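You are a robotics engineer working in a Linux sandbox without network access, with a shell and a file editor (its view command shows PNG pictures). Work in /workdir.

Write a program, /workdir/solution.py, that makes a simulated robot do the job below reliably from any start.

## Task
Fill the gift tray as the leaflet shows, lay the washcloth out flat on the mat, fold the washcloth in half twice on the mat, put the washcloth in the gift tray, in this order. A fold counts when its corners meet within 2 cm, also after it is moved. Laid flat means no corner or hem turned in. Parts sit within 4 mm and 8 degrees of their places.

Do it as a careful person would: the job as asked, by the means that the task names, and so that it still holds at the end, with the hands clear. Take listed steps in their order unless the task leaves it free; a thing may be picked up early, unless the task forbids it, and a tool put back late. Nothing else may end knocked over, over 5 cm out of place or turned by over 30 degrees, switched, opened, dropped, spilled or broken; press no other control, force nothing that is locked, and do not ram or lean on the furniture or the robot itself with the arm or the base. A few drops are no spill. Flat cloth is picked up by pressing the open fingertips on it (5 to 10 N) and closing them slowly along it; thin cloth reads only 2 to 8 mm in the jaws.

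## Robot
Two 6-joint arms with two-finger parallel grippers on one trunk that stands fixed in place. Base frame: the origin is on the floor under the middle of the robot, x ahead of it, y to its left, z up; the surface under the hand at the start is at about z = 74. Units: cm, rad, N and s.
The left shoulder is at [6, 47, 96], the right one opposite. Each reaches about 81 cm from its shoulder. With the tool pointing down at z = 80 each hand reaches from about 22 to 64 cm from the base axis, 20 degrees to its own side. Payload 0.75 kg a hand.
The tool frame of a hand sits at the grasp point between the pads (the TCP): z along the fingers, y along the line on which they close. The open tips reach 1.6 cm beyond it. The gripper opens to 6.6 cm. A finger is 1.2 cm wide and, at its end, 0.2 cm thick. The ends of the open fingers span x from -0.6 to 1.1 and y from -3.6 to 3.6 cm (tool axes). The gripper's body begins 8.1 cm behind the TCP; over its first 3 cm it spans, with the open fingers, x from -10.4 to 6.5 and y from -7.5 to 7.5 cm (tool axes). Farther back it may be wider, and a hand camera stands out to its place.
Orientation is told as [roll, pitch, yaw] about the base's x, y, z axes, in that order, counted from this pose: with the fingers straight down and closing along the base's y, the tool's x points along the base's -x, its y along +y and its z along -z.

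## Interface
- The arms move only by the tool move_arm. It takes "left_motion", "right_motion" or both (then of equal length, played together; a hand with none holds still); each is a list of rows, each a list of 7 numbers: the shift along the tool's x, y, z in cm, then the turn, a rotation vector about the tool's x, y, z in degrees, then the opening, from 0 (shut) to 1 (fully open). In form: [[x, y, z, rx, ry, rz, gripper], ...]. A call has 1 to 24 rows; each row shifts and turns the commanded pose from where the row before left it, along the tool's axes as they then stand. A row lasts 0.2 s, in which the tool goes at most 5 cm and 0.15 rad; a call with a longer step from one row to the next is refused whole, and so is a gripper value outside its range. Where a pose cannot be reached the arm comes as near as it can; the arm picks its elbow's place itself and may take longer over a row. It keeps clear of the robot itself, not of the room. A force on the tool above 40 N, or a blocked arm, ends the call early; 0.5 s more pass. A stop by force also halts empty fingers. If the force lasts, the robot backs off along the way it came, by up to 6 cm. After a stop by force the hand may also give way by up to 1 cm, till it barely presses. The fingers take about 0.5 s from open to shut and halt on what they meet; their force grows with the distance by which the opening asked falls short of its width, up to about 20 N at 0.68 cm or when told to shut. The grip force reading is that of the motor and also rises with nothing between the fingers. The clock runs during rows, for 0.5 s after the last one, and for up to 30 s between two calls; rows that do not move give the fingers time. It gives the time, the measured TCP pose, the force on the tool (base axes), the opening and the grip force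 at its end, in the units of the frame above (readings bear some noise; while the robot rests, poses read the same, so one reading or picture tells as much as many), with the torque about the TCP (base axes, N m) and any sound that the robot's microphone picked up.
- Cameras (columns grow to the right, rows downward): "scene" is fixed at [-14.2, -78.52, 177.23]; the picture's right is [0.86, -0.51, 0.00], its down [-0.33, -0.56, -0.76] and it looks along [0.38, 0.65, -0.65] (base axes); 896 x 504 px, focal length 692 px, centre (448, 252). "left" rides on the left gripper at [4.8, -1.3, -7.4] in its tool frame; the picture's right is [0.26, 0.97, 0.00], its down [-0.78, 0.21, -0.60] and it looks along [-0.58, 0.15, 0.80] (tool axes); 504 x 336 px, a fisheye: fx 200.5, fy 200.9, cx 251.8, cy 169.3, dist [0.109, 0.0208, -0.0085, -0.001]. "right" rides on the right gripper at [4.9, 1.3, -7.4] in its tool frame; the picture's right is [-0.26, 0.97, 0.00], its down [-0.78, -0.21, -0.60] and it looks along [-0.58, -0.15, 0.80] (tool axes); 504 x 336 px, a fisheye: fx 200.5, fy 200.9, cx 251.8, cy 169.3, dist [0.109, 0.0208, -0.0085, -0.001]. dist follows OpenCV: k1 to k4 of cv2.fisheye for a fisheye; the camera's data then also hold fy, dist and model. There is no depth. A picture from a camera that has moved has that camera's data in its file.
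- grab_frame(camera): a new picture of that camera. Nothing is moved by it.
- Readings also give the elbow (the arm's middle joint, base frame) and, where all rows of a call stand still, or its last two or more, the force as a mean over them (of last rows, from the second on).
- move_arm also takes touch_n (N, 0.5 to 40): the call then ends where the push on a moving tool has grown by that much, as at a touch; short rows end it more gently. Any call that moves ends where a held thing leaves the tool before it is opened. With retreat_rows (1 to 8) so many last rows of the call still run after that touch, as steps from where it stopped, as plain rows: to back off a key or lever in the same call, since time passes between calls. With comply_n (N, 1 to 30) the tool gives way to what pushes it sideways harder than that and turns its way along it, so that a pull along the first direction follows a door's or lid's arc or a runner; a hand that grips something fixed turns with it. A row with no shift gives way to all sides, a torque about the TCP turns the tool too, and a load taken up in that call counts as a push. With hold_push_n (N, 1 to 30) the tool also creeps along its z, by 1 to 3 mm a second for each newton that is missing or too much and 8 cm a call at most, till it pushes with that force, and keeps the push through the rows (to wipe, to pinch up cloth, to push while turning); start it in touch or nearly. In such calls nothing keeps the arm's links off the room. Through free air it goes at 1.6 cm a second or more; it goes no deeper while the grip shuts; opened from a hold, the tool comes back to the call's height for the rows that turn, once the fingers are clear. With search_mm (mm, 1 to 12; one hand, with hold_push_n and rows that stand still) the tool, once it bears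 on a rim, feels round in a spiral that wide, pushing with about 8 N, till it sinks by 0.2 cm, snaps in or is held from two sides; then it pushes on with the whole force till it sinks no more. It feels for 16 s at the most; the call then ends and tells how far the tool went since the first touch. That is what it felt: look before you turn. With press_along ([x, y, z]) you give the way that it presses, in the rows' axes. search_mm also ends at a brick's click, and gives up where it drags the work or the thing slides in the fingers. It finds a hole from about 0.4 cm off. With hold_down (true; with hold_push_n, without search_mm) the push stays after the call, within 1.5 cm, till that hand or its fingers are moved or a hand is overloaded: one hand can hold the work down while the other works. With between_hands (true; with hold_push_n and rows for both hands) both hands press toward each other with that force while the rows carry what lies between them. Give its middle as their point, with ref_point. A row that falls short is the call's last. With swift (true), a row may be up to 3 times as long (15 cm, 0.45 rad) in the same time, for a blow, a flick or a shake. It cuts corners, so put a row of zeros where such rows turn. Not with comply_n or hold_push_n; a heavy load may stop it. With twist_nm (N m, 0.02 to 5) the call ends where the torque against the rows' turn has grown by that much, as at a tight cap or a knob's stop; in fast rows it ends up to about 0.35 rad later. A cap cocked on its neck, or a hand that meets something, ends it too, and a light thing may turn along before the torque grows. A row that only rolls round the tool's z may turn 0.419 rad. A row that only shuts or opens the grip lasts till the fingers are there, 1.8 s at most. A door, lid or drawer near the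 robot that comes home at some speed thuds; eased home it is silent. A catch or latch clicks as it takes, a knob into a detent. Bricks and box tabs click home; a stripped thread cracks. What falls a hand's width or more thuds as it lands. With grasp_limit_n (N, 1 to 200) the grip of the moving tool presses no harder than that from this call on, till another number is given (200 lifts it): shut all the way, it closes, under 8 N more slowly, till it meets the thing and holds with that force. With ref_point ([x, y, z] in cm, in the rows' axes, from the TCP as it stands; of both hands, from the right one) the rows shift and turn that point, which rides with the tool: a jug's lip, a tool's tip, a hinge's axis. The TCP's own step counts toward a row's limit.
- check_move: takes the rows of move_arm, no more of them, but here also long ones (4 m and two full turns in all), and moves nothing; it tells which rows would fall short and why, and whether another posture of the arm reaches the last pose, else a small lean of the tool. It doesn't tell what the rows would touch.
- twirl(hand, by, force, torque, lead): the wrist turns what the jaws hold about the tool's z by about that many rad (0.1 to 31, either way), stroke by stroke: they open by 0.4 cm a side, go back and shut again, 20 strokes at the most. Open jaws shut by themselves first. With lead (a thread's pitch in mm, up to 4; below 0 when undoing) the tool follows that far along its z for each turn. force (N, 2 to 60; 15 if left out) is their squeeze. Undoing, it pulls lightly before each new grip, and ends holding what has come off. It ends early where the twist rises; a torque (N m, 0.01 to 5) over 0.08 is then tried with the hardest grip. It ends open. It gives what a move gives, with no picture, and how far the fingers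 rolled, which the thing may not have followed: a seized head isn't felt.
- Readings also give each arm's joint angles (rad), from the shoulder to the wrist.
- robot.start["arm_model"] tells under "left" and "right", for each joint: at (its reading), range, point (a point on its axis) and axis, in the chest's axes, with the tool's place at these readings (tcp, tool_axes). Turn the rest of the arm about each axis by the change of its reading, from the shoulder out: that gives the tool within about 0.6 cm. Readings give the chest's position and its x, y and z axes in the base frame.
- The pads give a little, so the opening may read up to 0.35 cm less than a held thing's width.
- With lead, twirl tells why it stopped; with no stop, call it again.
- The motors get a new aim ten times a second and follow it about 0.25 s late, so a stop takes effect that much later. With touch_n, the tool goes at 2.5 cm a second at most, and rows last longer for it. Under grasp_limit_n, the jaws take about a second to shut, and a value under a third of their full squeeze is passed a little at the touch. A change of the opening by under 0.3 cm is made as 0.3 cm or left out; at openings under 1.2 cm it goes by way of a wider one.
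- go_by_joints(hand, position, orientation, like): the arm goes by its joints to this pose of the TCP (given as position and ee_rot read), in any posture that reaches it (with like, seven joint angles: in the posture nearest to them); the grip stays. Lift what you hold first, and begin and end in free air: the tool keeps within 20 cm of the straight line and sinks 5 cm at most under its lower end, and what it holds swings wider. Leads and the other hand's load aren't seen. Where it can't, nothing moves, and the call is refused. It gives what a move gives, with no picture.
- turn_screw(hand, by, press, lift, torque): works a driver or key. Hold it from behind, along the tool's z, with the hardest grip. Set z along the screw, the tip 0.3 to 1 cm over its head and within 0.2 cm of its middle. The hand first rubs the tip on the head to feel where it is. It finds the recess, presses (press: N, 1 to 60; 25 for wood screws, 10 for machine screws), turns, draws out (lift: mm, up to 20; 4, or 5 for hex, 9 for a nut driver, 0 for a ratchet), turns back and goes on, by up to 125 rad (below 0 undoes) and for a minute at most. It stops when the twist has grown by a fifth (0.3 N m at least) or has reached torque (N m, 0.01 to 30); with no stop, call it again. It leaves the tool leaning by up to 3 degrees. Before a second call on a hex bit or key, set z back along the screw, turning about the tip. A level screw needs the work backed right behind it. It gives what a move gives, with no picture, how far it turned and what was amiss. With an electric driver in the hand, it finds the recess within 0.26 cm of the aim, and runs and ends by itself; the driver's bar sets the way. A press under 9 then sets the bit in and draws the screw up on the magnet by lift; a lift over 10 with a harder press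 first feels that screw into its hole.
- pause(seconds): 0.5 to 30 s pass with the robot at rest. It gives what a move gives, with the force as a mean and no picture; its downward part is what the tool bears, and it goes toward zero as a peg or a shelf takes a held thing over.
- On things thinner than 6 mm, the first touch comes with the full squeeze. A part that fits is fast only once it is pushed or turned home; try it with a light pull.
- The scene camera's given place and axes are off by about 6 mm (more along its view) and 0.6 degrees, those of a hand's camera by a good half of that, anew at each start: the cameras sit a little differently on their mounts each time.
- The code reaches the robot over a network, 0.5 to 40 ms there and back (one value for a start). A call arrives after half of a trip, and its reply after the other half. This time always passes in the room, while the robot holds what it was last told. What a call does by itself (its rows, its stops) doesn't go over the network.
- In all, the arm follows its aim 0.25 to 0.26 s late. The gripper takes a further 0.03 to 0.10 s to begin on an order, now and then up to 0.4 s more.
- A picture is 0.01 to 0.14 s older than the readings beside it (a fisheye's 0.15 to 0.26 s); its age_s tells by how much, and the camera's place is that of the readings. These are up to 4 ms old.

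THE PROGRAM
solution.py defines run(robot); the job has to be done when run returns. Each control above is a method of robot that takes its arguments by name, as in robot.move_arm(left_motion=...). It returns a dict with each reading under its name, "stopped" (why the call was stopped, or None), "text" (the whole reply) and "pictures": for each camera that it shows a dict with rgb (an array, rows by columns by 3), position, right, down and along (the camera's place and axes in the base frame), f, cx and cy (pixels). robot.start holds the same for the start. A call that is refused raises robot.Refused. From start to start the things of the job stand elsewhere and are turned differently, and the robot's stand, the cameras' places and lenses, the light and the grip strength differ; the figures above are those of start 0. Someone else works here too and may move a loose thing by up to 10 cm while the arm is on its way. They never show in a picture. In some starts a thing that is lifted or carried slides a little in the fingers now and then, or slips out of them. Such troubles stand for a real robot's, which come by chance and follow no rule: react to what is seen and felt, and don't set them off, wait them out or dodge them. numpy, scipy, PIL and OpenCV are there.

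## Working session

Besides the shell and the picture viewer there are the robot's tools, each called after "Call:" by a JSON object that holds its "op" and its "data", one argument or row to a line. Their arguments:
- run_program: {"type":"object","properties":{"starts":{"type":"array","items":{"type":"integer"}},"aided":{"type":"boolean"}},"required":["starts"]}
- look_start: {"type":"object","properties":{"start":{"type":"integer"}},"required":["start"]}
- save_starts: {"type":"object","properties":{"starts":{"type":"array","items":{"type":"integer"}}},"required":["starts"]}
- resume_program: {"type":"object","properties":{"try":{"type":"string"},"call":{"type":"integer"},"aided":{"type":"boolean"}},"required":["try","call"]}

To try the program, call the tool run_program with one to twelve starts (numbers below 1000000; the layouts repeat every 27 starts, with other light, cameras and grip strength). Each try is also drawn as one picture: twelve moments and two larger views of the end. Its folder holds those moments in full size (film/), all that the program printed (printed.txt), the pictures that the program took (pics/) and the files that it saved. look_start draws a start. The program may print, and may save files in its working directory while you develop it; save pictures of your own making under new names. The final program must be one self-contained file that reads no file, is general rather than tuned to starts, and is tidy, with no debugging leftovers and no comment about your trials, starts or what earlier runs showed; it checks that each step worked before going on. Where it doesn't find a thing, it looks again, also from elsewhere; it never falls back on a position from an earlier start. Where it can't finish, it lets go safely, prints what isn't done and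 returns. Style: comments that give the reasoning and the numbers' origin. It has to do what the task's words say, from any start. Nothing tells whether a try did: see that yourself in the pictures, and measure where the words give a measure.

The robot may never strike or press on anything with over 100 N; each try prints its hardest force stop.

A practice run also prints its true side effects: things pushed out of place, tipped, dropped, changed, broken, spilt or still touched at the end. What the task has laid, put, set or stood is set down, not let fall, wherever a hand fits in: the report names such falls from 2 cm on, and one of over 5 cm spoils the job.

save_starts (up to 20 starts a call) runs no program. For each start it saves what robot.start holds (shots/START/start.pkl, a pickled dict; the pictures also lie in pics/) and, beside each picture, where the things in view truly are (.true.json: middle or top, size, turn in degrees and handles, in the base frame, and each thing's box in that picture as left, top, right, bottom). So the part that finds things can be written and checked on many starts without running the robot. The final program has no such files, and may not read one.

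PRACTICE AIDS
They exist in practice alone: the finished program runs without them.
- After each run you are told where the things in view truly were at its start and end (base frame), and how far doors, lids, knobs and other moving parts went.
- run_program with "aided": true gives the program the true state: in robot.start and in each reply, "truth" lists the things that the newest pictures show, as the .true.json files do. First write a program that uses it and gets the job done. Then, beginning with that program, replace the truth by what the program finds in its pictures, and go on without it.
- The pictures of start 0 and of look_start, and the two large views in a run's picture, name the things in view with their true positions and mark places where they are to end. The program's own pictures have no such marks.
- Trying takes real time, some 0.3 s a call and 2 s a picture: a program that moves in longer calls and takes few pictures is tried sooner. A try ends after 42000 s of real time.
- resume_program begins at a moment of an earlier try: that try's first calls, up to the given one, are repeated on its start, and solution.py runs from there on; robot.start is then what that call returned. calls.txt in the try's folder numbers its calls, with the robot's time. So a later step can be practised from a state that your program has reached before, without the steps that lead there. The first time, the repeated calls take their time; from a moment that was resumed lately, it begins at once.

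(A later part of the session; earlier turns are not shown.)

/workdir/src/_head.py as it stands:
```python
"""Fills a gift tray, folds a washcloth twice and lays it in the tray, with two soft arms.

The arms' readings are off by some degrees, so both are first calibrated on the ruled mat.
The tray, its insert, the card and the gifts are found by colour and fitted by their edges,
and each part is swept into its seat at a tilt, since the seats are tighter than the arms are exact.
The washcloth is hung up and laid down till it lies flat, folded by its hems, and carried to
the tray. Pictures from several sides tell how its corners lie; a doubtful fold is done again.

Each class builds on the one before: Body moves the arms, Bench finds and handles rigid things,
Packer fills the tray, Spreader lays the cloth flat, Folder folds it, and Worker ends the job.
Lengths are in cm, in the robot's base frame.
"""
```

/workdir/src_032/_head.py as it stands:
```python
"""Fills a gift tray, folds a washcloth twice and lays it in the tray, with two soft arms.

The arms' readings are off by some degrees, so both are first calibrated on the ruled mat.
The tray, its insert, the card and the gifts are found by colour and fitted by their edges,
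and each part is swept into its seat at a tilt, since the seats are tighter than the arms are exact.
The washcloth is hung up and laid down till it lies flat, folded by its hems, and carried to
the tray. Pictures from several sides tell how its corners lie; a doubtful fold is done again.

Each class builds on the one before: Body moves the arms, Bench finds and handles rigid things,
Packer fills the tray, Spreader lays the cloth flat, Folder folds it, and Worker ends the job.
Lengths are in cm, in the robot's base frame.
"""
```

```bash
cd /workdir; ls; grep -n "PATIENCE" -r src | head; cat dev/final.py; wc -l src/*.py
```

```text
dev
pics
runs
shots
solution.py
src
src_024
src_029
src_031
src_032
start0
src/i_fold.py:18:PATIENCE = (900, 1200, 1520, 1750, 2050), (0.77, 0.72, 0.62, 0.0, 0.0)
src/i_fold.py:229:        if odds < strictness * np.interp(self.time, *PATIENCE):
src/j_job.py:149:            if self.time > PATIENCE[0][-1]:
"""final.py [talk]: builds solution.py from src, without the hooks or (talk) with them printing"""
import glob,re,sys,ast
src=open('/workdir/src/_head.py').read()+''.join(open(f).read() for f in sorted(glob.glob('/workdir/src/[a-z]_*.py')))
if sys.argv[1:]==['talk']:
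    src+='''

import pickle, traceback, resource
np.set_printoptions(precision=2, suppress=True, linewidth=200)
class Logged:
    def __init__(s, robot):
        s.r, s.start, s.Refused, s.n, s.time, s.f = robot, robot.start, robot.Refused, 0, 0, open("stream.pkl", "wb"); s.put(("start", {}, dict(robot.start)))
    def put(s, e): pickle.dump(e, s.f); s.f.flush()
    def note(s, tag, **k): s.put(("note", dict(tag=tag, n=s.n, time=s.time, **k), {}))
    def __getattr__(s, name):
        def g(**k):
            r = getattr(s.r, name)(**k); s.n += 1; s.time = r.get("time", s.time)
            s.put((name, k, dict(r, pictures={c: dict(p, rgb=f"{s.n:03d}_{c}") for c, p in (r.get("pictures") or {}).items()})))
            if r.get("stopped"): say("STOP", r["stopped"][:90])
            return r
        return g
LOG = None
def say(*a): LOG and LOG.note("say", text=" ".join(map(str, a)))
_look, _run, _report, _calibrate = Body.look, run, Body.report, calibrate
def look(self, arm):
    v = _look(self, arm)
    LOG and LOG.note("view", arm=arm.name, q=v.q, errors=arm.errors.copy(), mounts=list(arm.mounts), width=arm.width, camera=v.camera, tool=v.tool, colour=self.table_colour[arm.name], things={t.name: t.pose for t in self.known()})
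    return v
def calibrate(p):
    mat, views = _calibrate(p); LOG and LOG.note("cal", mat=mat, errors={a.name: a.errors for a in p.arms}, mounts={a.name: a.mounts for a in p.arms})
    return mat, views
def report(self, reason): _report(self, reason); say("LOST", reason if isinstance(reason, Lost) else traceback.format_exc())
Body.look, Body.report = look, report
def traced(name):
    f = getattr(Worker, name)
    def g(self):
        try: f(self)
        except Exception: say("FAILED", traceback.format_exc()); raise
        say("DONE", name); print(name, round(self.time))
    setattr(Worker, name, g)
for name in ("take_stock", "fill_tray", "do_cloth", "check_gifts", "stand_clear"): traced(name)
def run(robot):
    global LOG
    LOG = Logged(robot); _run(LOG); print("rss", resource.getrusage(resource.RUSAGE_SELF).ru_maxrss // 1024)
def stage(self, tag, arm=None, **k): say("stage", tag, *[f"{a.name[0]} {tips_of(a.tool)} w{a.width}" for a in self.arms if a.opening < 1], *[f"{n} {v}" for n, v in k.items()])
Folder.stage = stage
Folder.hem_stage = lambda self, tag, corners=None: say("hem", tag, *[c.point[:2] for c in (corners or {}).values()])
_sift = Layers.sift
def sift(self):
    _sift(self); stages = self.corners(self.luck); LOG and LOG.note("sift", sights=self.sights, base=self.base, luck=self.luck)
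    say("guess", *[(s, len(self.sights[s]), stages[s].mean(0).round(1).tolist()) for s in self.sights if s >= max(self.sights) - (max(self.sights) == 1)], "misfit", np.median(self.misfit(self.luck)).round())
Layers.sift = sift
'''
else:
    src=re.sub(r'\n    def (hem_)?stage\(self, \*a, \*\*k\):\n        pass\n','',src)
    src=re.sub(r'(?m)^ *(say|self\.stage|self\.hem_stage)\(.*\)\n','',src)
    assert 'say(' not in src and 'stage(' not in src
ast.parse(src); open('/workdir/solution.py','w').write(src); print(len(src.splitlines()),'lines; longest',max(map(len,src.splitlines())))
    12 src/_head.py
   443 src/a_core.py
   357 src/b_view.py
    97 src/c_shapes.py
   202 src/d_things.py
   549 src/e_bench.py
   357 src/f_tray.py
   109 src/g_outline.py
   120 src/h_layers.py
   345 src/h_spread.py
   300 src/i_fold.py
   192 src/j_job.py
    15 src/z_run.py
  3098 total
```

```bash
cd /workdir; cat src/i_fold.py
```

```text
# ---------------------------------------------------------------------------
# Folding the cloth
# ---------------------------------------------------------------------------

# A scoop has one fingertip on the mat, so far outside a hem, and the other one on the cloth.
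SCOOP_GAP = 1.17
# For the near hem and for the strip's end: the opening before the scoop, its distance from
# the corner, and how far beyond the fingertips the edge comes to lie when it is let go.
HEM_OPENING, HEM_INSET, HEM_UNROLL = 3.4, 2.5, 2.0
END_OPENING, END_INSET, END_UNROLL = 4.6, 7.2, 3.4
# How far outside the packet's open corners the camera goes. After the carry the top layer
# arches where it was gripped, and hides them from inside.
PACKET_VIEWS = {ON_MAT: (-11, -20, 8, 17), IN_TRAY: (8, 17)}
# How sure it has to be that the corners meet, by the robot's clock (s): no surer than the tries
# that there is still time for are likely to make it. A try takes 330 s; none begins after the last time.
PATIENCE = (900, 1200, 1520, 1750, 2050), (0.77, 0.72, 0.62, 0.0, 0.0)


class Folder(Spreader):
    """Both hands make the first fold, which leaves a strip across the mat, open toward
    the robot. One hand makes the second: it lays the strip's near end on its far one."""

    def __init__(self, robot):
        super().__init__(robot)
        self.cloth_at, self.held, self.misses = None, [], 0
        self.chance = np.random.default_rng(0)
        self.layers, self.open_corners = None, []

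    def spread(self):
        """Returns the corners of the cloth, once it lies flat on the mat."""
        best, stalled = 0.0, 0
        for lays in range(30):
            outline = self.find_cloth()
            corners = outline.box()[0]
            # A tucked hem takes 1.1 cm or more off a side. If sides stay a little short, the cloth is so.
            if self.lies_flat(outline, min(0.9 + 0.05 * lays, 1.3)) and self.on_mat(corners) and self.ready_to_fold(corners):
                return corners
            best, stalled = (outline.area, 0) if outline.area > best + 30 else (best, stalled + 1)
            try:
                # A fold that four lays have not opened runs through the pinched tips.
                self.lay_again(outline, outline.tips(), stalled > 3 and best < 0.88 * CLOTH_SIDE ** 2)
                self.misses = 0
                if stalled > 3:
                    best, stalled = 0.0, 0
            except MISHAPS as reason:
                self.report(reason)
                self.put_down()
        raise Trouble("the washcloth could not be laid out flat")

    def folding_arm(self):
        """The hand that makes the second fold, from its own side."""
        return self.nearest(self.mat[:3, 3])

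    # ---- scooping up a hem

    @staticmethod
    def scooping(arm, point, inward, tilt, yaw=None):
        """A pose whose jaws close along a direction, with the fingers tilted that way."""
        if yaw is None:
            yaw = arm.azimuth(point) + wrap(bearing(inward) + 90 - arm.azimuth(point), 180)
        return arm.leaning(arm.hand(point, yaw, tilt, bearing(inward), TIPS), TIPS)

    @staticmethod
    def lowered(M, opening, height):
        """A pose moved up or down till the lower fingertip is at a height."""
        return raised(M, height - apply(M, [[x, side * opening / 2, TIP] for x in (-0.1, 0.9) for side in (1, -1)])[:, 2].min())

    def bearing_down(self, arm, M, opening):
        """A pose lowered till the lower fingertip presses on the mat with about 10 N. Against
        a table the arm gives 1 cm to 22 N at 45 cm from its shoulder, and to 10 N at 58 cm."""
        depth = np.clip(0.45 * (norm((M[:3, 3] - arm.shoulder)[:2]) / 45) ** 3, 0.35, 0.9)
        return self.lowered(M, opening, MAT_TOP - depth)

    def scoop(self, targets, inward, opening, layers):
        """Presses one fingertip on the cloth and the other on the mat outside its hem, and
        shuts them. Returns where the hands came down."""
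        for height, speed in ((3.0, 15), (2.0, 5)):
            self.go({arm: [raised(M, height)] for arm, M in targets.items()}, speed)
        self.go({arm: [self.bearing_down(arm, M, opening)] for arm, M in targets.items()}, 4, free=False)
        places = {arm: tips_of(arm.tool) for arm in targets}
        self.stage("pressed")
        self.grip(list(targets), 0)
        self.go({arm: [arm.leaning(shifted(M, inward + 4.5 * UP), TIPS)] for arm, M in targets.items()}, 8)
        self.stage("lifted")
        if min(arm.width for arm in targets) < (layers - 0.5) * CLOTH_LAYER:
            raise Lost("a hand missed the washcloth's hem")
        return places

    # ---- the first fold

    def hem_corners(self, points):
        """Corners at the ends of a hem that faces the robot, for the left and the right hand."""
        aside = unit(level(points[0] - points[1]))
        return {arm: Corner(None, self.ground(point), np.cross(UP, aside), arm.side * aside)
                for arm, point in zip(self.arms, points)}

    def near_corners(self, corners):
        return self.hem_corners([corners[np.argmax(corners @ (-1, arm.side, 0))] for arm in self.arms])

    def hem_scoops(self, corners):
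        return {arm: self.scooping(arm, corner.at(SCOOP_GAP - HEM_OPENING / 2, -HEM_INSET, 0), -corner.first, 5)
                for arm, corner in corners.items()}

    def ready_to_fold(self, corners):
        scoops = self.hem_scoops(self.near_corners(corners))
        return not self.hands_meet(scoops) and all(arm.can(shifted(M, -0.4 * AHEAD - UP)) for arm, M in scoops.items())

    def over_hem(self, corners, span, back, height):
        """Poses for bringing the held hem down on the one that lies, counted from where the hands
        let go. The cloth gives back a fifth of the skew, and a skewed fold also slides sideways."""
        arm = self.folding_arm()
        tops = self.hem_corners([corner.at(1.25 * SKEW[int(side is not arm)], 0, 0) - 0.7 * corners[arm].second
                                 for side, corner in corners.items()])
        middle = sum(corner.at(-HEM_UNROLL, 0, 0) for corner in tops.values()) / 2
        return {side: [self.scooping(side, middle + corner.axes @ (-back, span / 2, height), -corner.first, 0)]
                for side, corner in tops.items()}

    def fold_once(self, corners):
        """Takes the near hem, lets the cloth hang, lays half of it down again away from the robot,
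        and brings the held hem back onto the other one, which now lies nearest."""
        corners = self.near_corners(corners)
        self.go({arm: [self.scooping(arm, corner.at(-1, -HEM_INSET, 12), -corner.first, 0)] for arm, corner in corners.items()},
                openings={arm: HEM_OPENING for arm in self.arms})
        for arm, corner in corners.items():
            corner.follow(self.look(arm))
        self.hem_stage("hem", corners)
        span = norm(corners[self.left].point - corners[self.right].point) - 2 * HEM_INSET - 0.2
        self.scoop(self.hem_scoops(corners), AHEAD, HEM_OPENING, 1)
        # The strip is to lie near the folding hand, but clear of the plate, and so far
        # inside the mat that the hanging hem does not catch on the mat's edge.
        x, y = self.mat[:2, 3]
        hem = np.array([max(28.4, x - 16.2), np.clip(6.5 * self.folding_arm().side, y - 2, y + 2), MAT_TOP])
        # The lower hem lands 3.7 cm nearer than it would if it were drawn taut.
        length = CLOTH_SIDE + SCOOP_GAP - HEM_OPENING
        holds = {arm: (arm.side * span / 2 * heading(90), -90 * arm.side) for arm in self.arms}
        paths = self.lay_paths(holds, hem + (length + 3.7) * AHEAD, AHEAD, length, 7)
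        self.cloth_at, self.held = hem + CLOTH_SIDE / 4 * AHEAD, []
        self.go({arm: path[:1] for arm, path in paths.items()}, 14)
        self.pause(2)   # the cloth is slow to come to hang straight
        self.go({arm: [path[1], self.carrying(arm, hem + holds[arm][0] + (length - 7.8, 0, 11), holds[arm][1])]
                 for arm, path in paths.items()}, 14)
        corners = self.hem_corners([hem + side * CLOTH_SIDE / 2 * heading(90) for side in (1, -1)])
        # A first look from far back tells how near the hands may come without dragging the lower hem.
        for back, height, needed in ((11, 11, False), (6.2, 9, True)):
            self.go(self.over_hem(corners, span, back, height), 9)
            for arm, corner in corners.items():
                view = self.look(arm)
                if needed or corner.edge(view) is not None:
                    corner.follow(view)
                    # The hem's upper edge lies 0.3 cm above the mat, and is seen at a slant.
                    corner.point = corner.point + 0.3 * level(view.eye - corner.point) / (view.eye - corner.point)[2]
            self.hem_stage("hlook", corners)
            corners = self.hem_corners([corner.point for corner in corners.values()])
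        self.go(self.over_hem(corners, span, 1.4, 5.4), 9)
        self.go(self.over_hem(corners, span, 0, 1.6), 5)
        self.release(self.arms, corners[self.left].first, 3.5)
        self.hem_stage("hreleased")

    def hem_stage(self, *a, **k):
        pass

    # ---- seeing how the corners lie

    def eyeing(self, arm, eye, corner):
        """A pose with the camera at a place and a corner in free view, or None. Corners
        float by up to 3.5 cm, and the hand stays above that."""
        around = np.array([corner.at(*offset) for offset in itertools.product((-3.5, 1), (-3.5, 1), (0, 3))])
        lens, found = arm.mount()[:3, 3], []
        leans = itertools.product((15, 30, 45), (bearing(corner.point - eye), arm.azimuth(eye)))
        for (tilt, lean), yaw in itertools.product([(0, 0), *leans], range(0, 360, 20)):
            M = arm.hand(eye, yaw, tilt, lean, lens)
            if apply(M, HAND_CORNERS)[:, 2].min() > corner.point[2] + 4.5:
                view = arm.view.moved_to(M)
                if view.at(view.clear, around).min() > 0.99:
                    # The lens is sharpest in the middle, and turning the wrist takes time.
                    turn = norm(rotvec(M[:3, :3].T @ arm.tool[:3, :3]))
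                    found.append((norm(view.project(corner.point) - view.centre) / 100 + tilt / 60 + turn / 2, len(found), M))
        return next((M for _, _, M in sorted(found) if arm.can(M) and arm.roll(M) < EASY_ROLL
                     and self.clear_of_things(raised(M, -1), FULL_OPEN)), None)

    def glance(self, arms, corner, offset):
        """A picture of a corner from an offset, by the first hand that can take it, or None.
        The eye comes nearer, and then looks more steeply, where the reach or the tray is in its way."""
        edges = [corner.at(*point, 0.3) for point in ((0, 0), (-2.5, 0), (0, -2.5))]
        for slant, arm, scale in itertools.product(((1, 1), (1, 0.5), (0.5, 1), (0.5, 0.5)), arms, (1, 0.7)):
            eye = corner.at(*scale * np.r_[slant, 1] * offset)
            M = self.eyeing(arm, eye, corner) if not any(offset[:2]) or self.in_sight(eye, edges).all() else None
            if M is not None:
                with contextlib.suppress(Lost):
                    self.travel(arm, M, FULL_OPEN)
                    return self.look(arm)
        return None

    def inspect(self, corner, offsets):
        """Looks at a corner from above and then from low down, for the guesses to be fitted to."""
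        arms = sorted(self.arms, key=lambda arm: -arm.side * corner.point[1])
        view = self.glance(arms, corner, (0, 0, 18))
        if view is None:
            raise Lost("the washcloth's corners are out of sight")
        sights = [corner.follow(view)]
        views = [self.glance(arms, corner, (*offset, 14)) for offset in offsets]
        self.layers.sights[corner.stage] = sights + list(filter(None, map(corner.sight, filter(None, views))))

    def measure(self, stages, way, out, length):
        """Finds the folded cloth, checks its size and notes its open corners, which are
        to face `out`, and along `way` or, at the strip's near end, against it."""
        outline = self.find_cloth()
        corners = outline.box()[0]
        sides = corners - np.roll(corners, 1, axis=0)
        R = spin(np.average([wrap(bearing(side) - bearing(way), 90) for side in sides], weights=norm(sides)))
        way, out = R @ way, R @ out
        self.open_corners = []
        for stage in stages:
            first = -way if stage == NEAR_END else way
            self.open_corners.append(Corner(stage, self.ground(corners[np.argmax(corners @ (first + out))]), first, out))
        size = np.ptp(outline.points @ np.c_[way, out], axis=0)
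        say("size", size, round(outline.area), bearing(way).round())
        # The corners' spread of up to 2 cm adds to a side, and the bulge of a fold takes 1 cm off.
        if np.abs(size - (length + 0.7, CLOTH_SIDE / 2 + 0.7)).max() > 2.3 or outline.area < 0.88 * length * CLOTH_SIDE / 2:
            raise Lost("the washcloth is not folded in half")
        return outline

    def judge(self, strictness):
        self.layers.sift()
        odds = self.layers.odds()
        say("odds", odds)
        if odds < strictness * np.interp(self.time, *PATIENCE):
            raise Lost(f"the washcloth's corners are only {odds:.0%} likely to meet")

    def check_strip(self, strictness):
        self.layers = Layers(self.chance)
        self.measure((FAR_END, NEAR_END), -self.folding_arm().side * heading(90), -AHEAD, CLOTH_SIDE)
        for corner in self.open_corners:
            self.inspect(corner, ((0, -16), (0, 14)))
        self.judge(strictness)

    def check_packet(self, strictness, stage, way, out, base=None):
        """Seen from inside, the top corner stands out most; from outside, the bottom one.
        `base` is the place of the lower pair of corners, if that is known."""
        outline = self.measure((stage,), way, out, CLOTH_SIDE / 2)
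        # The cloth tints the wall beside it, which lets the outline run on by about 1 cm.
        if not (self.in_tray(outline.points, 1.6) if stage == IN_TRAY else self.on_mat(outline.points)):
            raise Lost("the washcloth does not lie in its place")
        corner, = self.open_corners
        # Where the tray hides the corners, the verdict rests on what was seen before the carry.
        with contextlib.suppress(*[Lost] * (stage == IN_TRAY)):
            self.inspect(corner, [(offset, offset) for offset in PACKET_VIEWS[stage]])
        if base is not None:
            self.layers.base = ((base - corner.point) @ corner.axes)[:2]
        self.judge(strictness)

    # ---- the second fold

    def fold_again(self):
        """Scoops up both layers at the strip's near end, with the outer finger on the mat, and
        lays them on the far end. All is measured from the middle between a corner's layers."""
        arm, (far, near) = self.folding_arm(), self.open_corners
        other, way, out = self.other(arm), far.first, far.second
        self.rise(arm)
        ready, watching = self.scooping(arm, near.at(-2, -2, 12), way, 0), other.viewing(far.point, 30, -other.side * 60, 12, 5)
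        self.go({arm: [ready], other: [watching]}, openings={arm: END_OPENING, other: FULL_OPEN})
        start = self.layers.middle(near, self.look(arm))
        self.stage("before", start=start, d=way, h=-out)
        # At a tilt of 11 degrees the inner fingertip stands 0.9 cm high, as the two layers do.
        grip = start + (END_OPENING / 2 - SCOOP_GAP) * way - END_INSET * out
        grip = self.scoop({arm: self.scooping(arm, grip, way, 11)}, way, END_OPENING, 2)[arm]
        # The pinch has drawn the strip along by about 2 cm.
        far.point = far.at(-2, 0, 0)
        goal = self.layers.middle(far, self.look(other))
        self.stage("goal", goal=goal)
        self.make_way(other, pose(goal))
        # The corners keep their distance from the grip, less 0.25 cm that the pinch gathers. Those that
        # curl off the strip's line spring back to it, and a thick bunch in the jaws unrolls less far.
        # The factors are fitted to measured landings.
        curl = np.clip((goal - start) @ out, -0.8, 0.8)
        unroll = END_UNROLL - 0.8 * curl - 0.65 * (arm.width > 3.5 * CLOTH_LAYER)
        end = goal - unroll * way + ((grip - start) @ out + 0.25 - 1.1 * curl) * out - END_SHORT @ (way, out)
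        # The arc stays inside the circle that the taut half would sweep, so nothing is dragged.
        arc = [self.scooping(arm, end - back * way + height * UP, -way, 0)
               for back, height in ((16.8, 7.5), (11.3, 10), (4.8, 9), (1.4, 5.7), (0, 2.6))]
        self.go({arm: arc[:-1]}, 9)
        self.go({arm: arc[-1:]}, 5)
        self.stage("down")
        self.cloth_at, self.open_corners = far.at(-7.5, -7.5, 0), [far]
        self.release([arm], way, 3.5)
        self.stage("released")
        return way, out, goal + 0.1 * out   # the fold pushes the lower half out by 1 mm

    def unfold(self):
        """Lays the folded cloth out anew, by its top layer at the open corners."""
        corners, self.open_corners, self.held = self.open_corners, [], []
        outline = self.find_cloth()
        tips = [tip for tip in outline.tips() if any(norm(tip.point - corner.point) < 5 for corner in corners)]
        if tips and outline.area < 0.65 * CLOTH_SIDE ** 2:
            self.lay_again(outline, tips, layers=4 // len(corners))

    def stage(self, *a, **k):
        pass
```

```bash
cd /workdir; cp -r src src_033; sed -i 's/^PATIENCE = .*/PATIENCE = (820, 850, 1080), (0.62, 0.0, 0.0)/' src/i_fold.py; python3 dev/final.py; python3 dev/undef.py | tail -8; python3 dev/final.py talk; python3 -c "
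import importlib.util,sys
s=importlib.util.spec_from_file_location('s','/workdir/solution.py'); m=importlib.util.module_from_spec(s); s.loader.exec_module(m); print(m.PATIENCE)"; sed -n 135,192p src/j_job.py
```

```text
3059 lines; longest 129
unused local .Spreader.lay_from_two halfway
unused local .Folder.scoop height
unused local .Folder.hem_corners aside
unused local .Folder.over_hem arm
unused local .Folder.over_hem middle
unused local .Folder.fold_again end
unknown attrs {'product': 709, 'x': 761, 'Refused': 349, 'default_rng': 2603, 'suppress': 2813, 'grab_frame': 445, 'permutations': 2505, 'fun': 764}
never read ['run']
3145 lines; longest 230
((820, 850, 1080), (0.62, 0.0, 0.0))
        # The outer finger draws the layers flat again, as it gathered them.
        self.work_jaws(steps)
        self.release([arm], 0.5 * out, FULL_OPEN)
        self.stage("cdone", arm)
        # The cloth may have drawn the tray along.
        self.spot(tray, self.views_of(arm, tray.middle, 30), self.around(tray.middle))
        self.cloth_at = apply(tray.pose, CLOTH_PLACE)
        return way, out

    def do_cloth(self):
        """Cloth does not fold the same way twice. So it is unfolded and done again till its corners
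        are likely to meet in the tray, and the later it gets, the less is asked."""
        self.cloth_at, self.cloth_points = self.cloth_points.mean(0), np.zeros((0, 3))
        for _ in range(20):
            if self.time > PATIENCE[0][-1]:
                break
            try:
                if self.open_corners:
                    self.unfold()
                self.fold_once(self.spread())
                # The packet on the mat tells most. The other two looks are for gross faults.
                self.check_strip(0.25)
                self.check_packet(1.0, ON_MAT, *self.fold_again())
                return self.check_packet(0.7, IN_TRAY, *self.put_in_tray())
            except MISHAPS as reason:
                self.report(reason)
                with contextlib.suppress(*MISHAPS):
                    self.put_down()
        raise Trouble("the washcloth could not be folded and put into the tray")

    def check_gifts(self):
        """Puts back any gift that the cloth or a hand has since knocked out of its pocket.
        With so much of it hidden, the insert is seen to 0.7 cm only."""
        insert, doubtful = self.things[INSERT], GIFTS
        for distance in (24, 19):
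            views = self.views_of(self.right, insert.middle, distance) if doubtful else []
            if any(self.refit(insert, view) for view in views):
                doubtful = [shape for shape in doubtful if not self.seated(shape, views, 0.7)]
        for shape in doubtful:
            gift, seat = self.things[shape], insert.pose @ SEATS[shape]
            self.find(gift, fallen=True)
            if norm((gift.pose - seat)[:2, 3]) > 2.5 or lean_of(gift.pose) > 30:
                self.persist(gift, lambda: self.pack(shape))

    def stand_clear(self):
        """Sets down whatever the hands still hold, opens them, and takes them away."""
        for arm in self.arms:
            for thing in self.load(arm):
                if thing.carrier is arm:
                    with contextlib.suppress(Trouble, *MISHAPS):
                        self.set_down(arm, thing, thing.origin)
        if self.cloth_at is not None:
            with contextlib.suppress(Trouble, *MISHAPS):
                self.put_down()
        for arm in self.arms:
            with contextlib.suppress(Trouble):
                self.rise(arm)
                self.travel(arm, self.parking(arm), FULL_OPEN)
```

Call:
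{"op": "run_program", "data": {
  "starts": [513,515,516,519,521,523,527,532,534]
}}

```text
start 513: the program ran to its end; ended at 964 s after 666 calls; force stops 1, the hardest at 40 N; side effects: none; picture: runs/033_start513/film.png
truly, at the start (base frame, cm): gift tray middle [37.8, -21.3, 75.3], turned -111.0 degrees; wooden insert middle [23.1, 39.9, 75.5], turned -87.0 degrees; lavender candle middle [29.2, -22.8, 77.1], turned -111.0 degrees; bath salts bottle middle [39.9, -17.3, 78.2], turned -111.0 degrees; lip balm middle [36.6, -25.7, 77.8], turned -111.0 degrees; honey soap middle [32.2, -14.8, 77.1], turned -103.0 degrees; gift card middle [31.5, 41.1, 78.3], turned -108.0 degrees; washcloth middle [54.1, 40.4, 76.0], its own corners [[51.6, 42.2, 74.3], [49.6, 26.5, 74.5], [63.5, 39.9, 74.3], [60.8, 49.1, 74.3]], 35% lying open; mat top [39.4, 9.0, 74.2], turned -90.0 degrees; gift tray top [34.7, -20.1, 74.6], turned -111.0 degrees; card rest middle [31.5, 41.1, 75.3], turned -108.0 degrees; leaflet middle [69.9, 15.7, 87.3], turned -83.0 degrees
truly, at the end (base frame, cm): gift tray middle [34.6, -29.3, 75.2], turned -115.0 degrees; wooden insert middle [43.8, -33.8, 76.0], turned -115.0 degrees; lavender candle middle [47.0, -27.2, 78.4], turned -114.0 degrees; bath salts bottle middle [42.0, -37.9, 79.5], turned -115.0 degrees; lip balm middle [40.4, -41.3, 79.1], turned -115.0 degrees; honey soap middle [43.5, -32.3, 78.3], turned -114.0 degrees; gift card middle [45.7, -33.3, 79.4], turned -115.0 degrees; washcloth middle [31.6, -28.4, 75.8], its own corners [[27.6, -18.9, 75.4], [27.5, -19.8, 75.1], [28.4, -19.6, 74.8], [28.0, -20.2, 76.8]], 26% lying open; mat top [39.4, 9.0, 74.2], turned -90.0 degrees; gift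 tray top [31.6, -27.9, 74.5], turned -115.0 degrees; card rest middle [31.4, 41.1, 75.3], turned -108.0 degrees
take_stock 33
fill_tray 368
At 628 s: trying again, because the washcloth's corners are only 52% likely to meet.
At 654 s: trying again, because a hand was stopped on its way.
do_cloth 935
check_gifts 960
Done. By the pictures, the washcloth's corners are 94% likely to meet within 2 cm.
stand_clear 964
rss 295

start 515: the program ran to its end; ended at 942 s after 656 calls; force stops 0; side effects: none; picture: runs/033_start515/film.png
truly, at the start (base frame, cm): gift tray middle [42.8, -43.3, 75.2], turned 2.0 degrees; wooden insert middle [23.2, 37.4, 75.5], turned 91.0 degrees; lavender candle middle [47.6, -50.6, 77.0], turned 2.0 degrees; bath salts bottle middle [38.3, -43.0, 78.1], turned 2.0 degrees; lip balm middle [47.3, -42.6, 77.7], turned 2.0 degrees; honey soap middle [39.1, -50.9, 76.9], turned 10.0 degrees; gift card middle [38.7, 42.2, 78.3], turned -93.0 degrees; washcloth middle [47.0, 37.1, 76.2], its own corners [[45.1, 38.7, 74.3], [40.2, 27.1, 76.4], [55.8, 33.6, 74.3], [55.8, 42.5, 74.3]], 30% lying open; mat top [39.4, -1.0, 74.2], turned -90.0 degrees; card rest middle [38.7, 42.2, 75.3], turned -93.0 degrees
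truly, at the end (base frame, cm): gift tray middle [42.9, -41.9, 75.2], turned 5.0 degrees; wooden insert middle [42.0, -31.7, 76.0], turned 5.0 degrees; lavender candle middle [34.9, -32.2, 78.4], turned 4.0 degrees; bath salts bottle middle [46.6, -31.2, 79.5], turned 6.0 degrees; lip balm middle [50.3, -31.0, 79.1], turned 9.0 degrees; honey soap middle [40.9, -32.8, 78.3], turned 3.0 degrees; gift card middle [40.8, -30.3, 79.4], turned 5.0 degrees; washcloth middle [42.1, -45.6, 75.9], its own corners [[49.8, -50.6, 74.8], [49.8, -50.9, 75.3], [50.2, -51.5, 75.7], [49.9, -49.9, 77.7]], 25% lying open; mat top [39.4, -1.0, 74.2], turned -90.0 degrees; gift tray top [43.2, -45.2, 74.5], turned 5.0 degrees; card rest middle [35.9, 42.3, 75.3], turned -93.0 degrees
take_stock 34
At 106 s: trying again, because the insert slipped out of the left hand.
At 366 s: trying again, because the card rest slipped out of the left hand.
fill_tray 393
At 628 s: trying again, because the washcloth's corners are only 3% likely to meet.
do_cloth 927
check_gifts 939
Done. By the pictures, the washcloth's corners are 78% likely to meet within 2 cm.
stand_clear 942
rss 295

start 516: the program ran to its end; ended at 840 s after 603 calls; force stops 0; side effects: none; picture: runs/033_start516/film.png
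truly, at the start (base frame, cm): gift tray middle [38.8, -28.6, 75.3], turned -154.0 degrees; wooden insert middle [25.4, 30.3, 75.5], turned -87.0 degrees; lavender candle middle [31.5, -23.9, 77.2], turned -154.0 degrees; bath salts bottle middle [43.1, -27.1, 78.2], turned -154.0 degrees; lip balm middle [35.0, -31.1, 77.8], turned -154.0 degrees; honey soap middle [39.1, -20.1, 77.1], turned -146.0 degrees; gift card middle [34.7, 33.5, 78.3], turned -125.0 degrees; washcloth middle [44.3, 29.6, 76.3], its own corners [[43.4, 30.3, 74.2], [37.9, 20.5, 74.5], [51.1, 32.6, 74.9], [52.9, 37.0, 74.3]], 25% lying open; mat top [39.4, -1.0, 74.2], turned -90.0 degrees; gift tray top [37.4, -25.6, 74.7], turned -154.0 degrees; card rest middle [34.7, 33.5, 75.3], turned -125.0 degrees
truly, at the end (base frame, cm): gift tray middle [36.5, -41.4, 75.2], turned -157.0 degrees; wooden insert middle [40.5, -50.9, 76.0], turned -157.0 degrees; lavender candle middle [47.2, -48.1, 78.4], turned -162.0 degrees; bath salts bottle middle [36.3, -52.7, 79.5], turned -155.0 degrees; lip balm middle [32.9, -54.1, 79.1], turned -160.0 degrees; honey soap middle [41.2, -49.6, 78.3], turned -156.0 degrees; gift card middle [42.3, -52.0, 79.4], turned -157.0 degrees; washcloth middle [34.8, -38.7, 75.8], its own corners [[38.7, -30.0, 75.3], [39.2, -29.5, 76.1], [37.8, -30.4, 77.9], [38.9, -30.5, 74.8]], 26% lying open; mat top [39.4, -1.0, 74.2], turned -90.0 degrees; gift tray top [35.2, -38.4, 74.5], turned -157.0 degrees; card rest middle [34.5, 33.8, 75.3], turned -124.0 degrees
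take_stock 33
At 92 s: trying again, because the insert is no longer where it was.
At 176 s: trying again, because the right hand cannot reach [42.  1. 78.].
At 411 s: trying again, because the card rest slipped out of the left hand.
fill_tray 438
At 526 s: trying again, because the right hand missed the cloth.
do_cloth 808
check_gifts 833
Done. By the pictures, the washcloth's corners are 60% likely to meet within 2 cm.
stand_clear 840
rss 295

start 519: the program ran to its end; ended at 803 s after 562 calls; force stops 0; side effects: none; picture: runs/033_start519/film.png
truly, at the start (base frame, cm): gift tray middle [36.4, -34.5, 75.3], turned 23.0 degrees; wooden insert middle [34.5, 20.3, 75.7], turned -64.0 degrees; lavender candle middle [43.6, -39.6, 77.0], turned 23.0 degrees; bath salts bottle middle [32.1, -35.8, 78.2], turned 23.0 degrees; lip balm middle [40.4, -32.3, 77.8], turned 23.0 degrees; honey soap middle [35.8, -43.0, 76.9], turned 31.0 degrees; gift card middle [21.9, 31.3, 78.3], turned -100.0 degrees; washcloth middle [49.2, 31.4, 76.4], its own corners [[48.3, 32.3, 74.3], [42.7, 22.3, 74.4], [58.1, 28.3, 75.1], [57.5, 38.1, 74.3]], 28% lying open; mat top [39.4, -1.0, 74.2], turned -90.0 degrees; gift tray top [37.7, -37.5, 74.6], turned 23.0 degrees; card rest middle [21.9, 31.3, 75.3], turned -100.0 degrees; leaflet middle [72.8, -8.2, 87.3], turned -94.0 degrees
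truly, at the end (base frame, cm): gift tray middle [44.3, -41.6, 75.2], turned 22.0 degrees; wooden insert middle [40.3, -32.1, 76.0], turned 22.0 degrees; lavender candle middle [33.6, -34.8, 78.4], turned 25.0 degrees; bath salts bottle middle [44.5, -30.2, 79.5], turned 23.0 degrees; lip balm middle [48.9, -28.4, 79.8], turned 25.0 degrees; honey soap middle [39.6, -33.4, 78.3], turned 22.0 degrees; gift card middle [38.8, -31.0, 79.4], turned 22.0 degrees; washcloth middle [45.3, -44.5, 75.7], its own corners [[54.2, -47.5, 74.8], [54.3, -46.0, 77.2], [54.9, -47.5, 76.3], [54.2, -47.9, 75.3]], 27% lying open; mat top [39.4, -1.0, 74.2], turned -90.0 degrees; gift tray top [45.5, -44.6, 74.5], turned 22.0 degrees; card rest middle [21.5, 31.2, 75.3], turned -100.0 degrees
take_stock 34
fill_tray 401
do_cloth 768
check_gifts 796
Done. By the pictures, the washcloth's corners are 96% likely to meet within 2 cm.
stand_clear 803
rss 295

start 521: the program ran to its end; ended at 688 s after 504 calls; force stops 0; side effects: none; picture: runs/033_start521/film.png
truly, at the start (base frame, cm): gift tray middle [47.2, -35.2, 75.4], turned 30.0 degrees; wooden insert middle [29.8, 11.8, 75.6], turned 118.0 degrees; lavender candle middle [54.9, -39.5, 77.1], turned 30.0 degrees; bath salts bottle middle [43.1, -37.1, 78.2], turned 30.0 degrees; lip balm middle [50.9, -32.6, 77.9], turned 30.0 degrees; honey soap middle [47.5, -43.7, 77.0], turned 38.0 degrees; gift card middle [31.7, 29.1, 78.3], turned -120.0 degrees; washcloth middle [51.5, 18.5, 76.4], its own corners [[50.0, 19.6, 74.2], [45.7, 8.0, 74.9], [60.7, 17.5, 74.6], [59.5, 25.7, 74.3]], 29% lying open; mat top [39.4, -11.0, 74.2], turned -90.0 degrees; gift tray top [48.9, -38.1, 74.6],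 turned 30.0 degrees; card rest middle [31.7, 29.1, 75.3], turned -120.0 degrees
truly, at the end (base frame, cm): gift tray middle [45.3, -51.4, 75.2], turned 33.0 degrees; wooden insert middle [39.7, -42.9, 76.0], turned 33.0 degrees; lavender candle middle [33.7, -46.8, 78.4], turned 32.0 degrees; bath salts bottle middle [43.6, -40.4, 79.5], turned 31.0 degrees; lip balm middle [46.7, -38.4, 79.1], turned 30.0 degrees; honey soap middle [39.3, -44.4, 78.3], turned 33.0 degrees; gift card middle [37.8, -42.2, 79.4], turned 33.0 degrees; washcloth middle [47.2, -53.7, 75.7], its own corners [[44.4, -63.3, 75.4], [45.1, -63.3, 76.4], [45.9, -62.3, 77.2], [45.2, -63.0, 74.9]], 26% lying open; mat top [39.4, -11.0, 74.2], turned -90.0 degrees; gift tray top [47.1, -54.2, 74.5], turned 33.0 degrees; card rest middle [31.7, 29.3, 75.3], turned -120.0 degrees
take_stock 33
fill_tray 342
do_cloth 674
check_gifts 686
Done. By the pictures, the washcloth's corners are 96% likely to meet within 2 cm.
stand_clear 688
rss 296

start 523: the program ran to its end; ended at 874 s after 612 calls; force stops 0; side effects: none; picture: runs/033_start523/film.png
truly, at the start (base frame, cm): gift tray middle [44.6, -36.6, 75.3], turned -21.0 degrees; wooden insert middle [25.6, 29.6, 75.5], turned -87.0 degrees; lavender candle middle [46.1, -45.2, 77.1], turned -21.0 degrees; bath salts bottle middle [40.5, -34.5, 78.2], turned -21.0 degrees; lip balm middle [49.0, -37.7, 77.8], turned -21.0 degrees; honey soap middle [38.2, -42.2, 77.0], turned -13.0 degrees; gift card middle [36.0, 33.9, 78.3], turned -78.0 degrees; washcloth middle [48.6, 19.3, 76.2], its own corners [[46.5, 21.1, 74.3], [41.6, 10.4, 74.7], [56.9, 16.6, 74.5], [57.7, 24.5, 74.3]], 30% lying open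; mat top [39.4, -6.0, 74.2], turned -90.0 degrees; gift tray top [43.4, -39.6, 74.6], turned -21.0 degrees; card rest middle [36.0, 33.9, 75.3], turned -78.0 degrees
truly, at the end (base frame, cm): gift tray middle [44.3, -44.8, 75.2], turned -18.0 degrees; wooden insert middle [47.5, -35.0, 76.0], turned -18.0 degrees; lavender candle middle [40.7, -32.7, 78.4], turned -19.0 degrees; bath salts bottle middle [51.7, -36.5, 79.5], turned -17.0 degrees; lip balm middle [55.3, -37.6, 79.1], turned -20.0 degrees; honey soap middle [46.1, -35.6, 78.3], turned -20.0 degrees; gift card middle [47.0, -33.2, 79.4], turned -18.0 degrees; washcloth middle [42.4, -48.0, 75.9], its own corners [[47.6, -55.9, 74.8], [47.0, -55.2, 76.9], [48.0, -56.7, 75.7], [46.9, -56.7, 75.2]], 26% lying open; mat top [39.4, -6.0, 74.2], turned -90.0 degrees; gift tray top [43.2, -47.9, 74.5], turned -18.0 degrees; card rest middle [36.0, 33.9, 75.3], turned -78.0 degrees
take_stock 40
At 201 s: trying again, because the insert would not go into the tray.
At 262 s: trying again, because the insert would not go into the tray.
At 284 s: trying again, because the insert is no longer where it was.
fill_tray 541
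do_cloth 851
check_gifts 871
Done. By the pictures, the washcloth's corners are 77% likely to meet within 2 cm.
stand_clear 874
rss 315

start 527: the program ran to its end; ended at 838 s after 590 calls; force stops 0; side effects: none; picture: runs/033_start527/film.png
truly, at the start (base frame, cm): gift tray middle [40.7, -28.6, 75.3], turned -9.0 degrees; wooden insert middle [34.8, 20.6, 75.7], turned 78.0 degrees; lavender candle middle [44.0, -36.7, 77.1], turned -9.0 degrees; bath salts bottle middle [36.3, -27.5, 78.2], turned -9.0 degrees; lip balm middle [45.2, -28.9, 77.8], turned -9.0 degrees; honey soap middle [35.6, -35.4, 77.0], turned -1.0 degrees; gift card middle [29.5, 41.1, 78.3], turned -71.0 degrees; washcloth middle [55.1, 30.3, 76.1], its own corners [[53.6, 31.6, 74.3], [49.4, 21.1, 75.0], [64.4, 27.2, 74.3], [62.7, 38.4, 74.4]], 29% lying open; mat top [39.4, -1.0, 74.2], turned -90.0 degrees; gift tray top [40.2, -31.9, 74.6], turned -9.0 degrees; card rest middle [29.5, 41.1, 75.3], turned -71.0 degrees
truly, at the end (base frame, cm): gift tray middle [39.3, -40.4, 75.2], turned -5.0 degrees; wooden insert middle [40.1, -30.3, 76.0], turned -5.0 degrees; lavender candle middle [33.0, -29.7, 78.4], turned -5.0 degrees; bath salts bottle middle [44.6, -30.7, 79.5], turned -8.0 degrees; lip balm middle [48.4, -31.1, 79.1], turned -9.0 degrees; honey soap middle [38.8, -31.2, 78.3], turned -7.0 degrees; gift card middle [39.2, -28.6, 79.4], turned -5.0 degrees; washcloth middle [39.8, -44.3, 75.7], its own corners [[47.6, -50.5, 74.8], [47.1, -51.2, 75.0], [47.1, -51.2, 75.8], [47.2, -49.1, 77.6]], 26% lying open; mat top [39.4, -1.0, 74.2], turned -90.0 degrees; gift tray top [39.0, -43.7, 74.5], turned -5.0 degrees; card rest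 middle [31.6, 41.8, 75.3], turned -71.0 degrees
take_stock 34
At 72 s: trying again, because the insert is no longer where it was.
At 147 s: trying again, because the insert is not in its seat.
fill_tray 422
do_cloth 823
check_gifts 834
Done. By the pictures, the washcloth's corners are 82% likely to meet within 2 cm.
stand_clear 838
rss 296

start 532: the program ran to its end; ended at 902 s after 612 calls; force stops 0; side effects: none; picture: runs/033_start532/film.png
truly, at the start (base frame, cm): gift tray middle [37.4, -45.6, 75.3], turned -169.0 degrees; wooden insert middle [24.8, 13.3, 75.5], turned -88.0 degrees; lavender candle middle [31.6, -39.2, 77.2], turned -169.0 degrees; bath salts bottle middle [41.9, -45.3, 78.2], turned -169.0 degrees; lip balm middle [33.1, -47.0, 77.8], turned -169.0 degrees; honey soap middle [39.9, -37.5, 77.1], turned -161.0 degrees; gift card middle [39.2, 16.3, 78.3], turned -101.0 degrees; washcloth middle [44.8, 11.3, 76.3], its own corners [[42.4, 13.1, 74.3], [37.4, 2.6, 75.3], [46.2, 3.2, 78.0], [53.8, 16.9, 74.3]], 31% lying open; mat top [39.4, -21.0, 74.2], turned -90.0 degrees; gift tray top [36.8, -42.4, 74.7], turned -169.0 degrees; card rest middle [39.2, 16.3, 75.3], turned -101.0 degrees; leaflet middle [68.7, -35.4, 87.3], turned -94.0 degrees
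truly, at the end (base frame, cm): gift tray middle [40.1, -58.1, 75.2], turned -173.0 degrees; wooden insert middle [41.4, -68.2, 76.0], turned -172.0 degrees; lavender candle middle [48.6, -67.3, 78.4], turned -172.0 degrees; bath salts bottle middle [36.9, -68.9, 79.5], turned -171.0 degrees; lip balm middle [33.2, -69.3, 79.1], turned -173.0 degrees; honey soap middle [42.4, -67.1, 78.3], turned -172.0 degrees; gift card middle [42.7, -69.7, 79.4], turned -172.0 degrees; washcloth middle [39.8, -55.9, 75.9], its own corners [[45.7, -47.5, 75.6], [44.3, -48.0, 77.3], [44.7, -48.2, 74.8], [45.4, -48.6, 75.2]], 26% lying open; mat top [39.4, -21.0, 74.2], turned -90.0 degrees; gift tray top [39.6, -54.8, 74.5], turned -173.0 degrees; card rest middle [36.7, 16.9, 75.3], turned -101.0 degrees; leaflet middle [68.7, -35.4, 87.3], turned -94.0 degrees
take_stock 34
At 84 s: trying again, because the left hand missed the card rest.
At 258 s: trying again, because the insert would not go into the tray.
fill_tray 553
do_cloth 870
check_gifts 896
Done. By the pictures, the washcloth's corners are 90% likely to meet within 2 cm.
stand_clear 902
rss 296

start 534: the program ran to its end; ended at 966 s after 690 calls; force stops 0; side effects: none; picture: runs/033_start534/film.png
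truly, at the start (base frame, cm): gift tray middle [45.2, -51.8, 75.2], turned 7.0 degrees; wooden insert middle [32.2, 14.4, 75.7], turned 88.0 degrees; lavender candle middle [50.6, -58.6, 77.0], turned 7.0 degrees; bath salts bottle middle [40.6, -51.8, 78.1], turned 7.0 degrees; lip balm middle [49.6, -50.7, 77.7], turned 7.0 degrees; honey soap middle [42.1, -59.7, 76.9], turned 15.0 degrees; gift card middle [33.7, 34.5, 78.3], turned -61.0 degrees; washcloth middle [56.1, 23.1, 76.1], its own corners [[53.7, 24.7, 74.3], [51.7, 11.9, 75.0], [66.3, 20.7, 74.3], [62.6, 31.7, 74.4]], 32% lying open; mat top [44.4, -6.0, 74.2], turned -90.0 degrees; gift tray top [45.6, -55.0, 74.5], turned 7.0 degrees; card rest middle [33.7, 34.5, 75.3], turned -61.0 degrees
truly, at the end (base frame, cm): gift tray middle [44.9, -49.4, 75.2], turned 9.0 degrees; wooden insert middle [43.4, -39.3, 76.0], turned 9.0 degrees; lavender candle middle [36.2, -40.4, 78.4], turned 11.0 degrees; bath salts bottle middle [47.8, -38.5, 79.5], turned 10.0 degrees; lip balm middle [51.6, -37.9, 79.1], turned 10.0 degrees; honey soap middle [42.3, -40.5, 78.3], turned 9.0 degrees; gift card middle [42.1, -37.8, 79.4], turned 9.0 degrees; washcloth middle [44.1, -52.1, 75.7], its own corners [[51.4, -58.3, 75.3], [51.5, -58.7, 75.9], [51.0, -57.2, 77.5], [51.6, -57.9, 74.8]], 25% lying open; mat top [44.4, -6.0, 74.2], turned -90.0 degrees; gift tray top [45.4, -52.7, 74.5], turned 9.0 degrees; card rest middle [33.7, 34.6, 75.3], turned -61.0 degrees
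take_stock 34
At 118 s: trying again, because the insert would not go into the tray.
fill_tray 386
At 638 s: trying again, because the washcloth's corners are only 34% likely to meet.
do_cloth 952
check_gifts 963
Done. By the pictures, the washcloth's corners are 82% likely to meet within 2 cm.
stand_clear 966
rss 296
```

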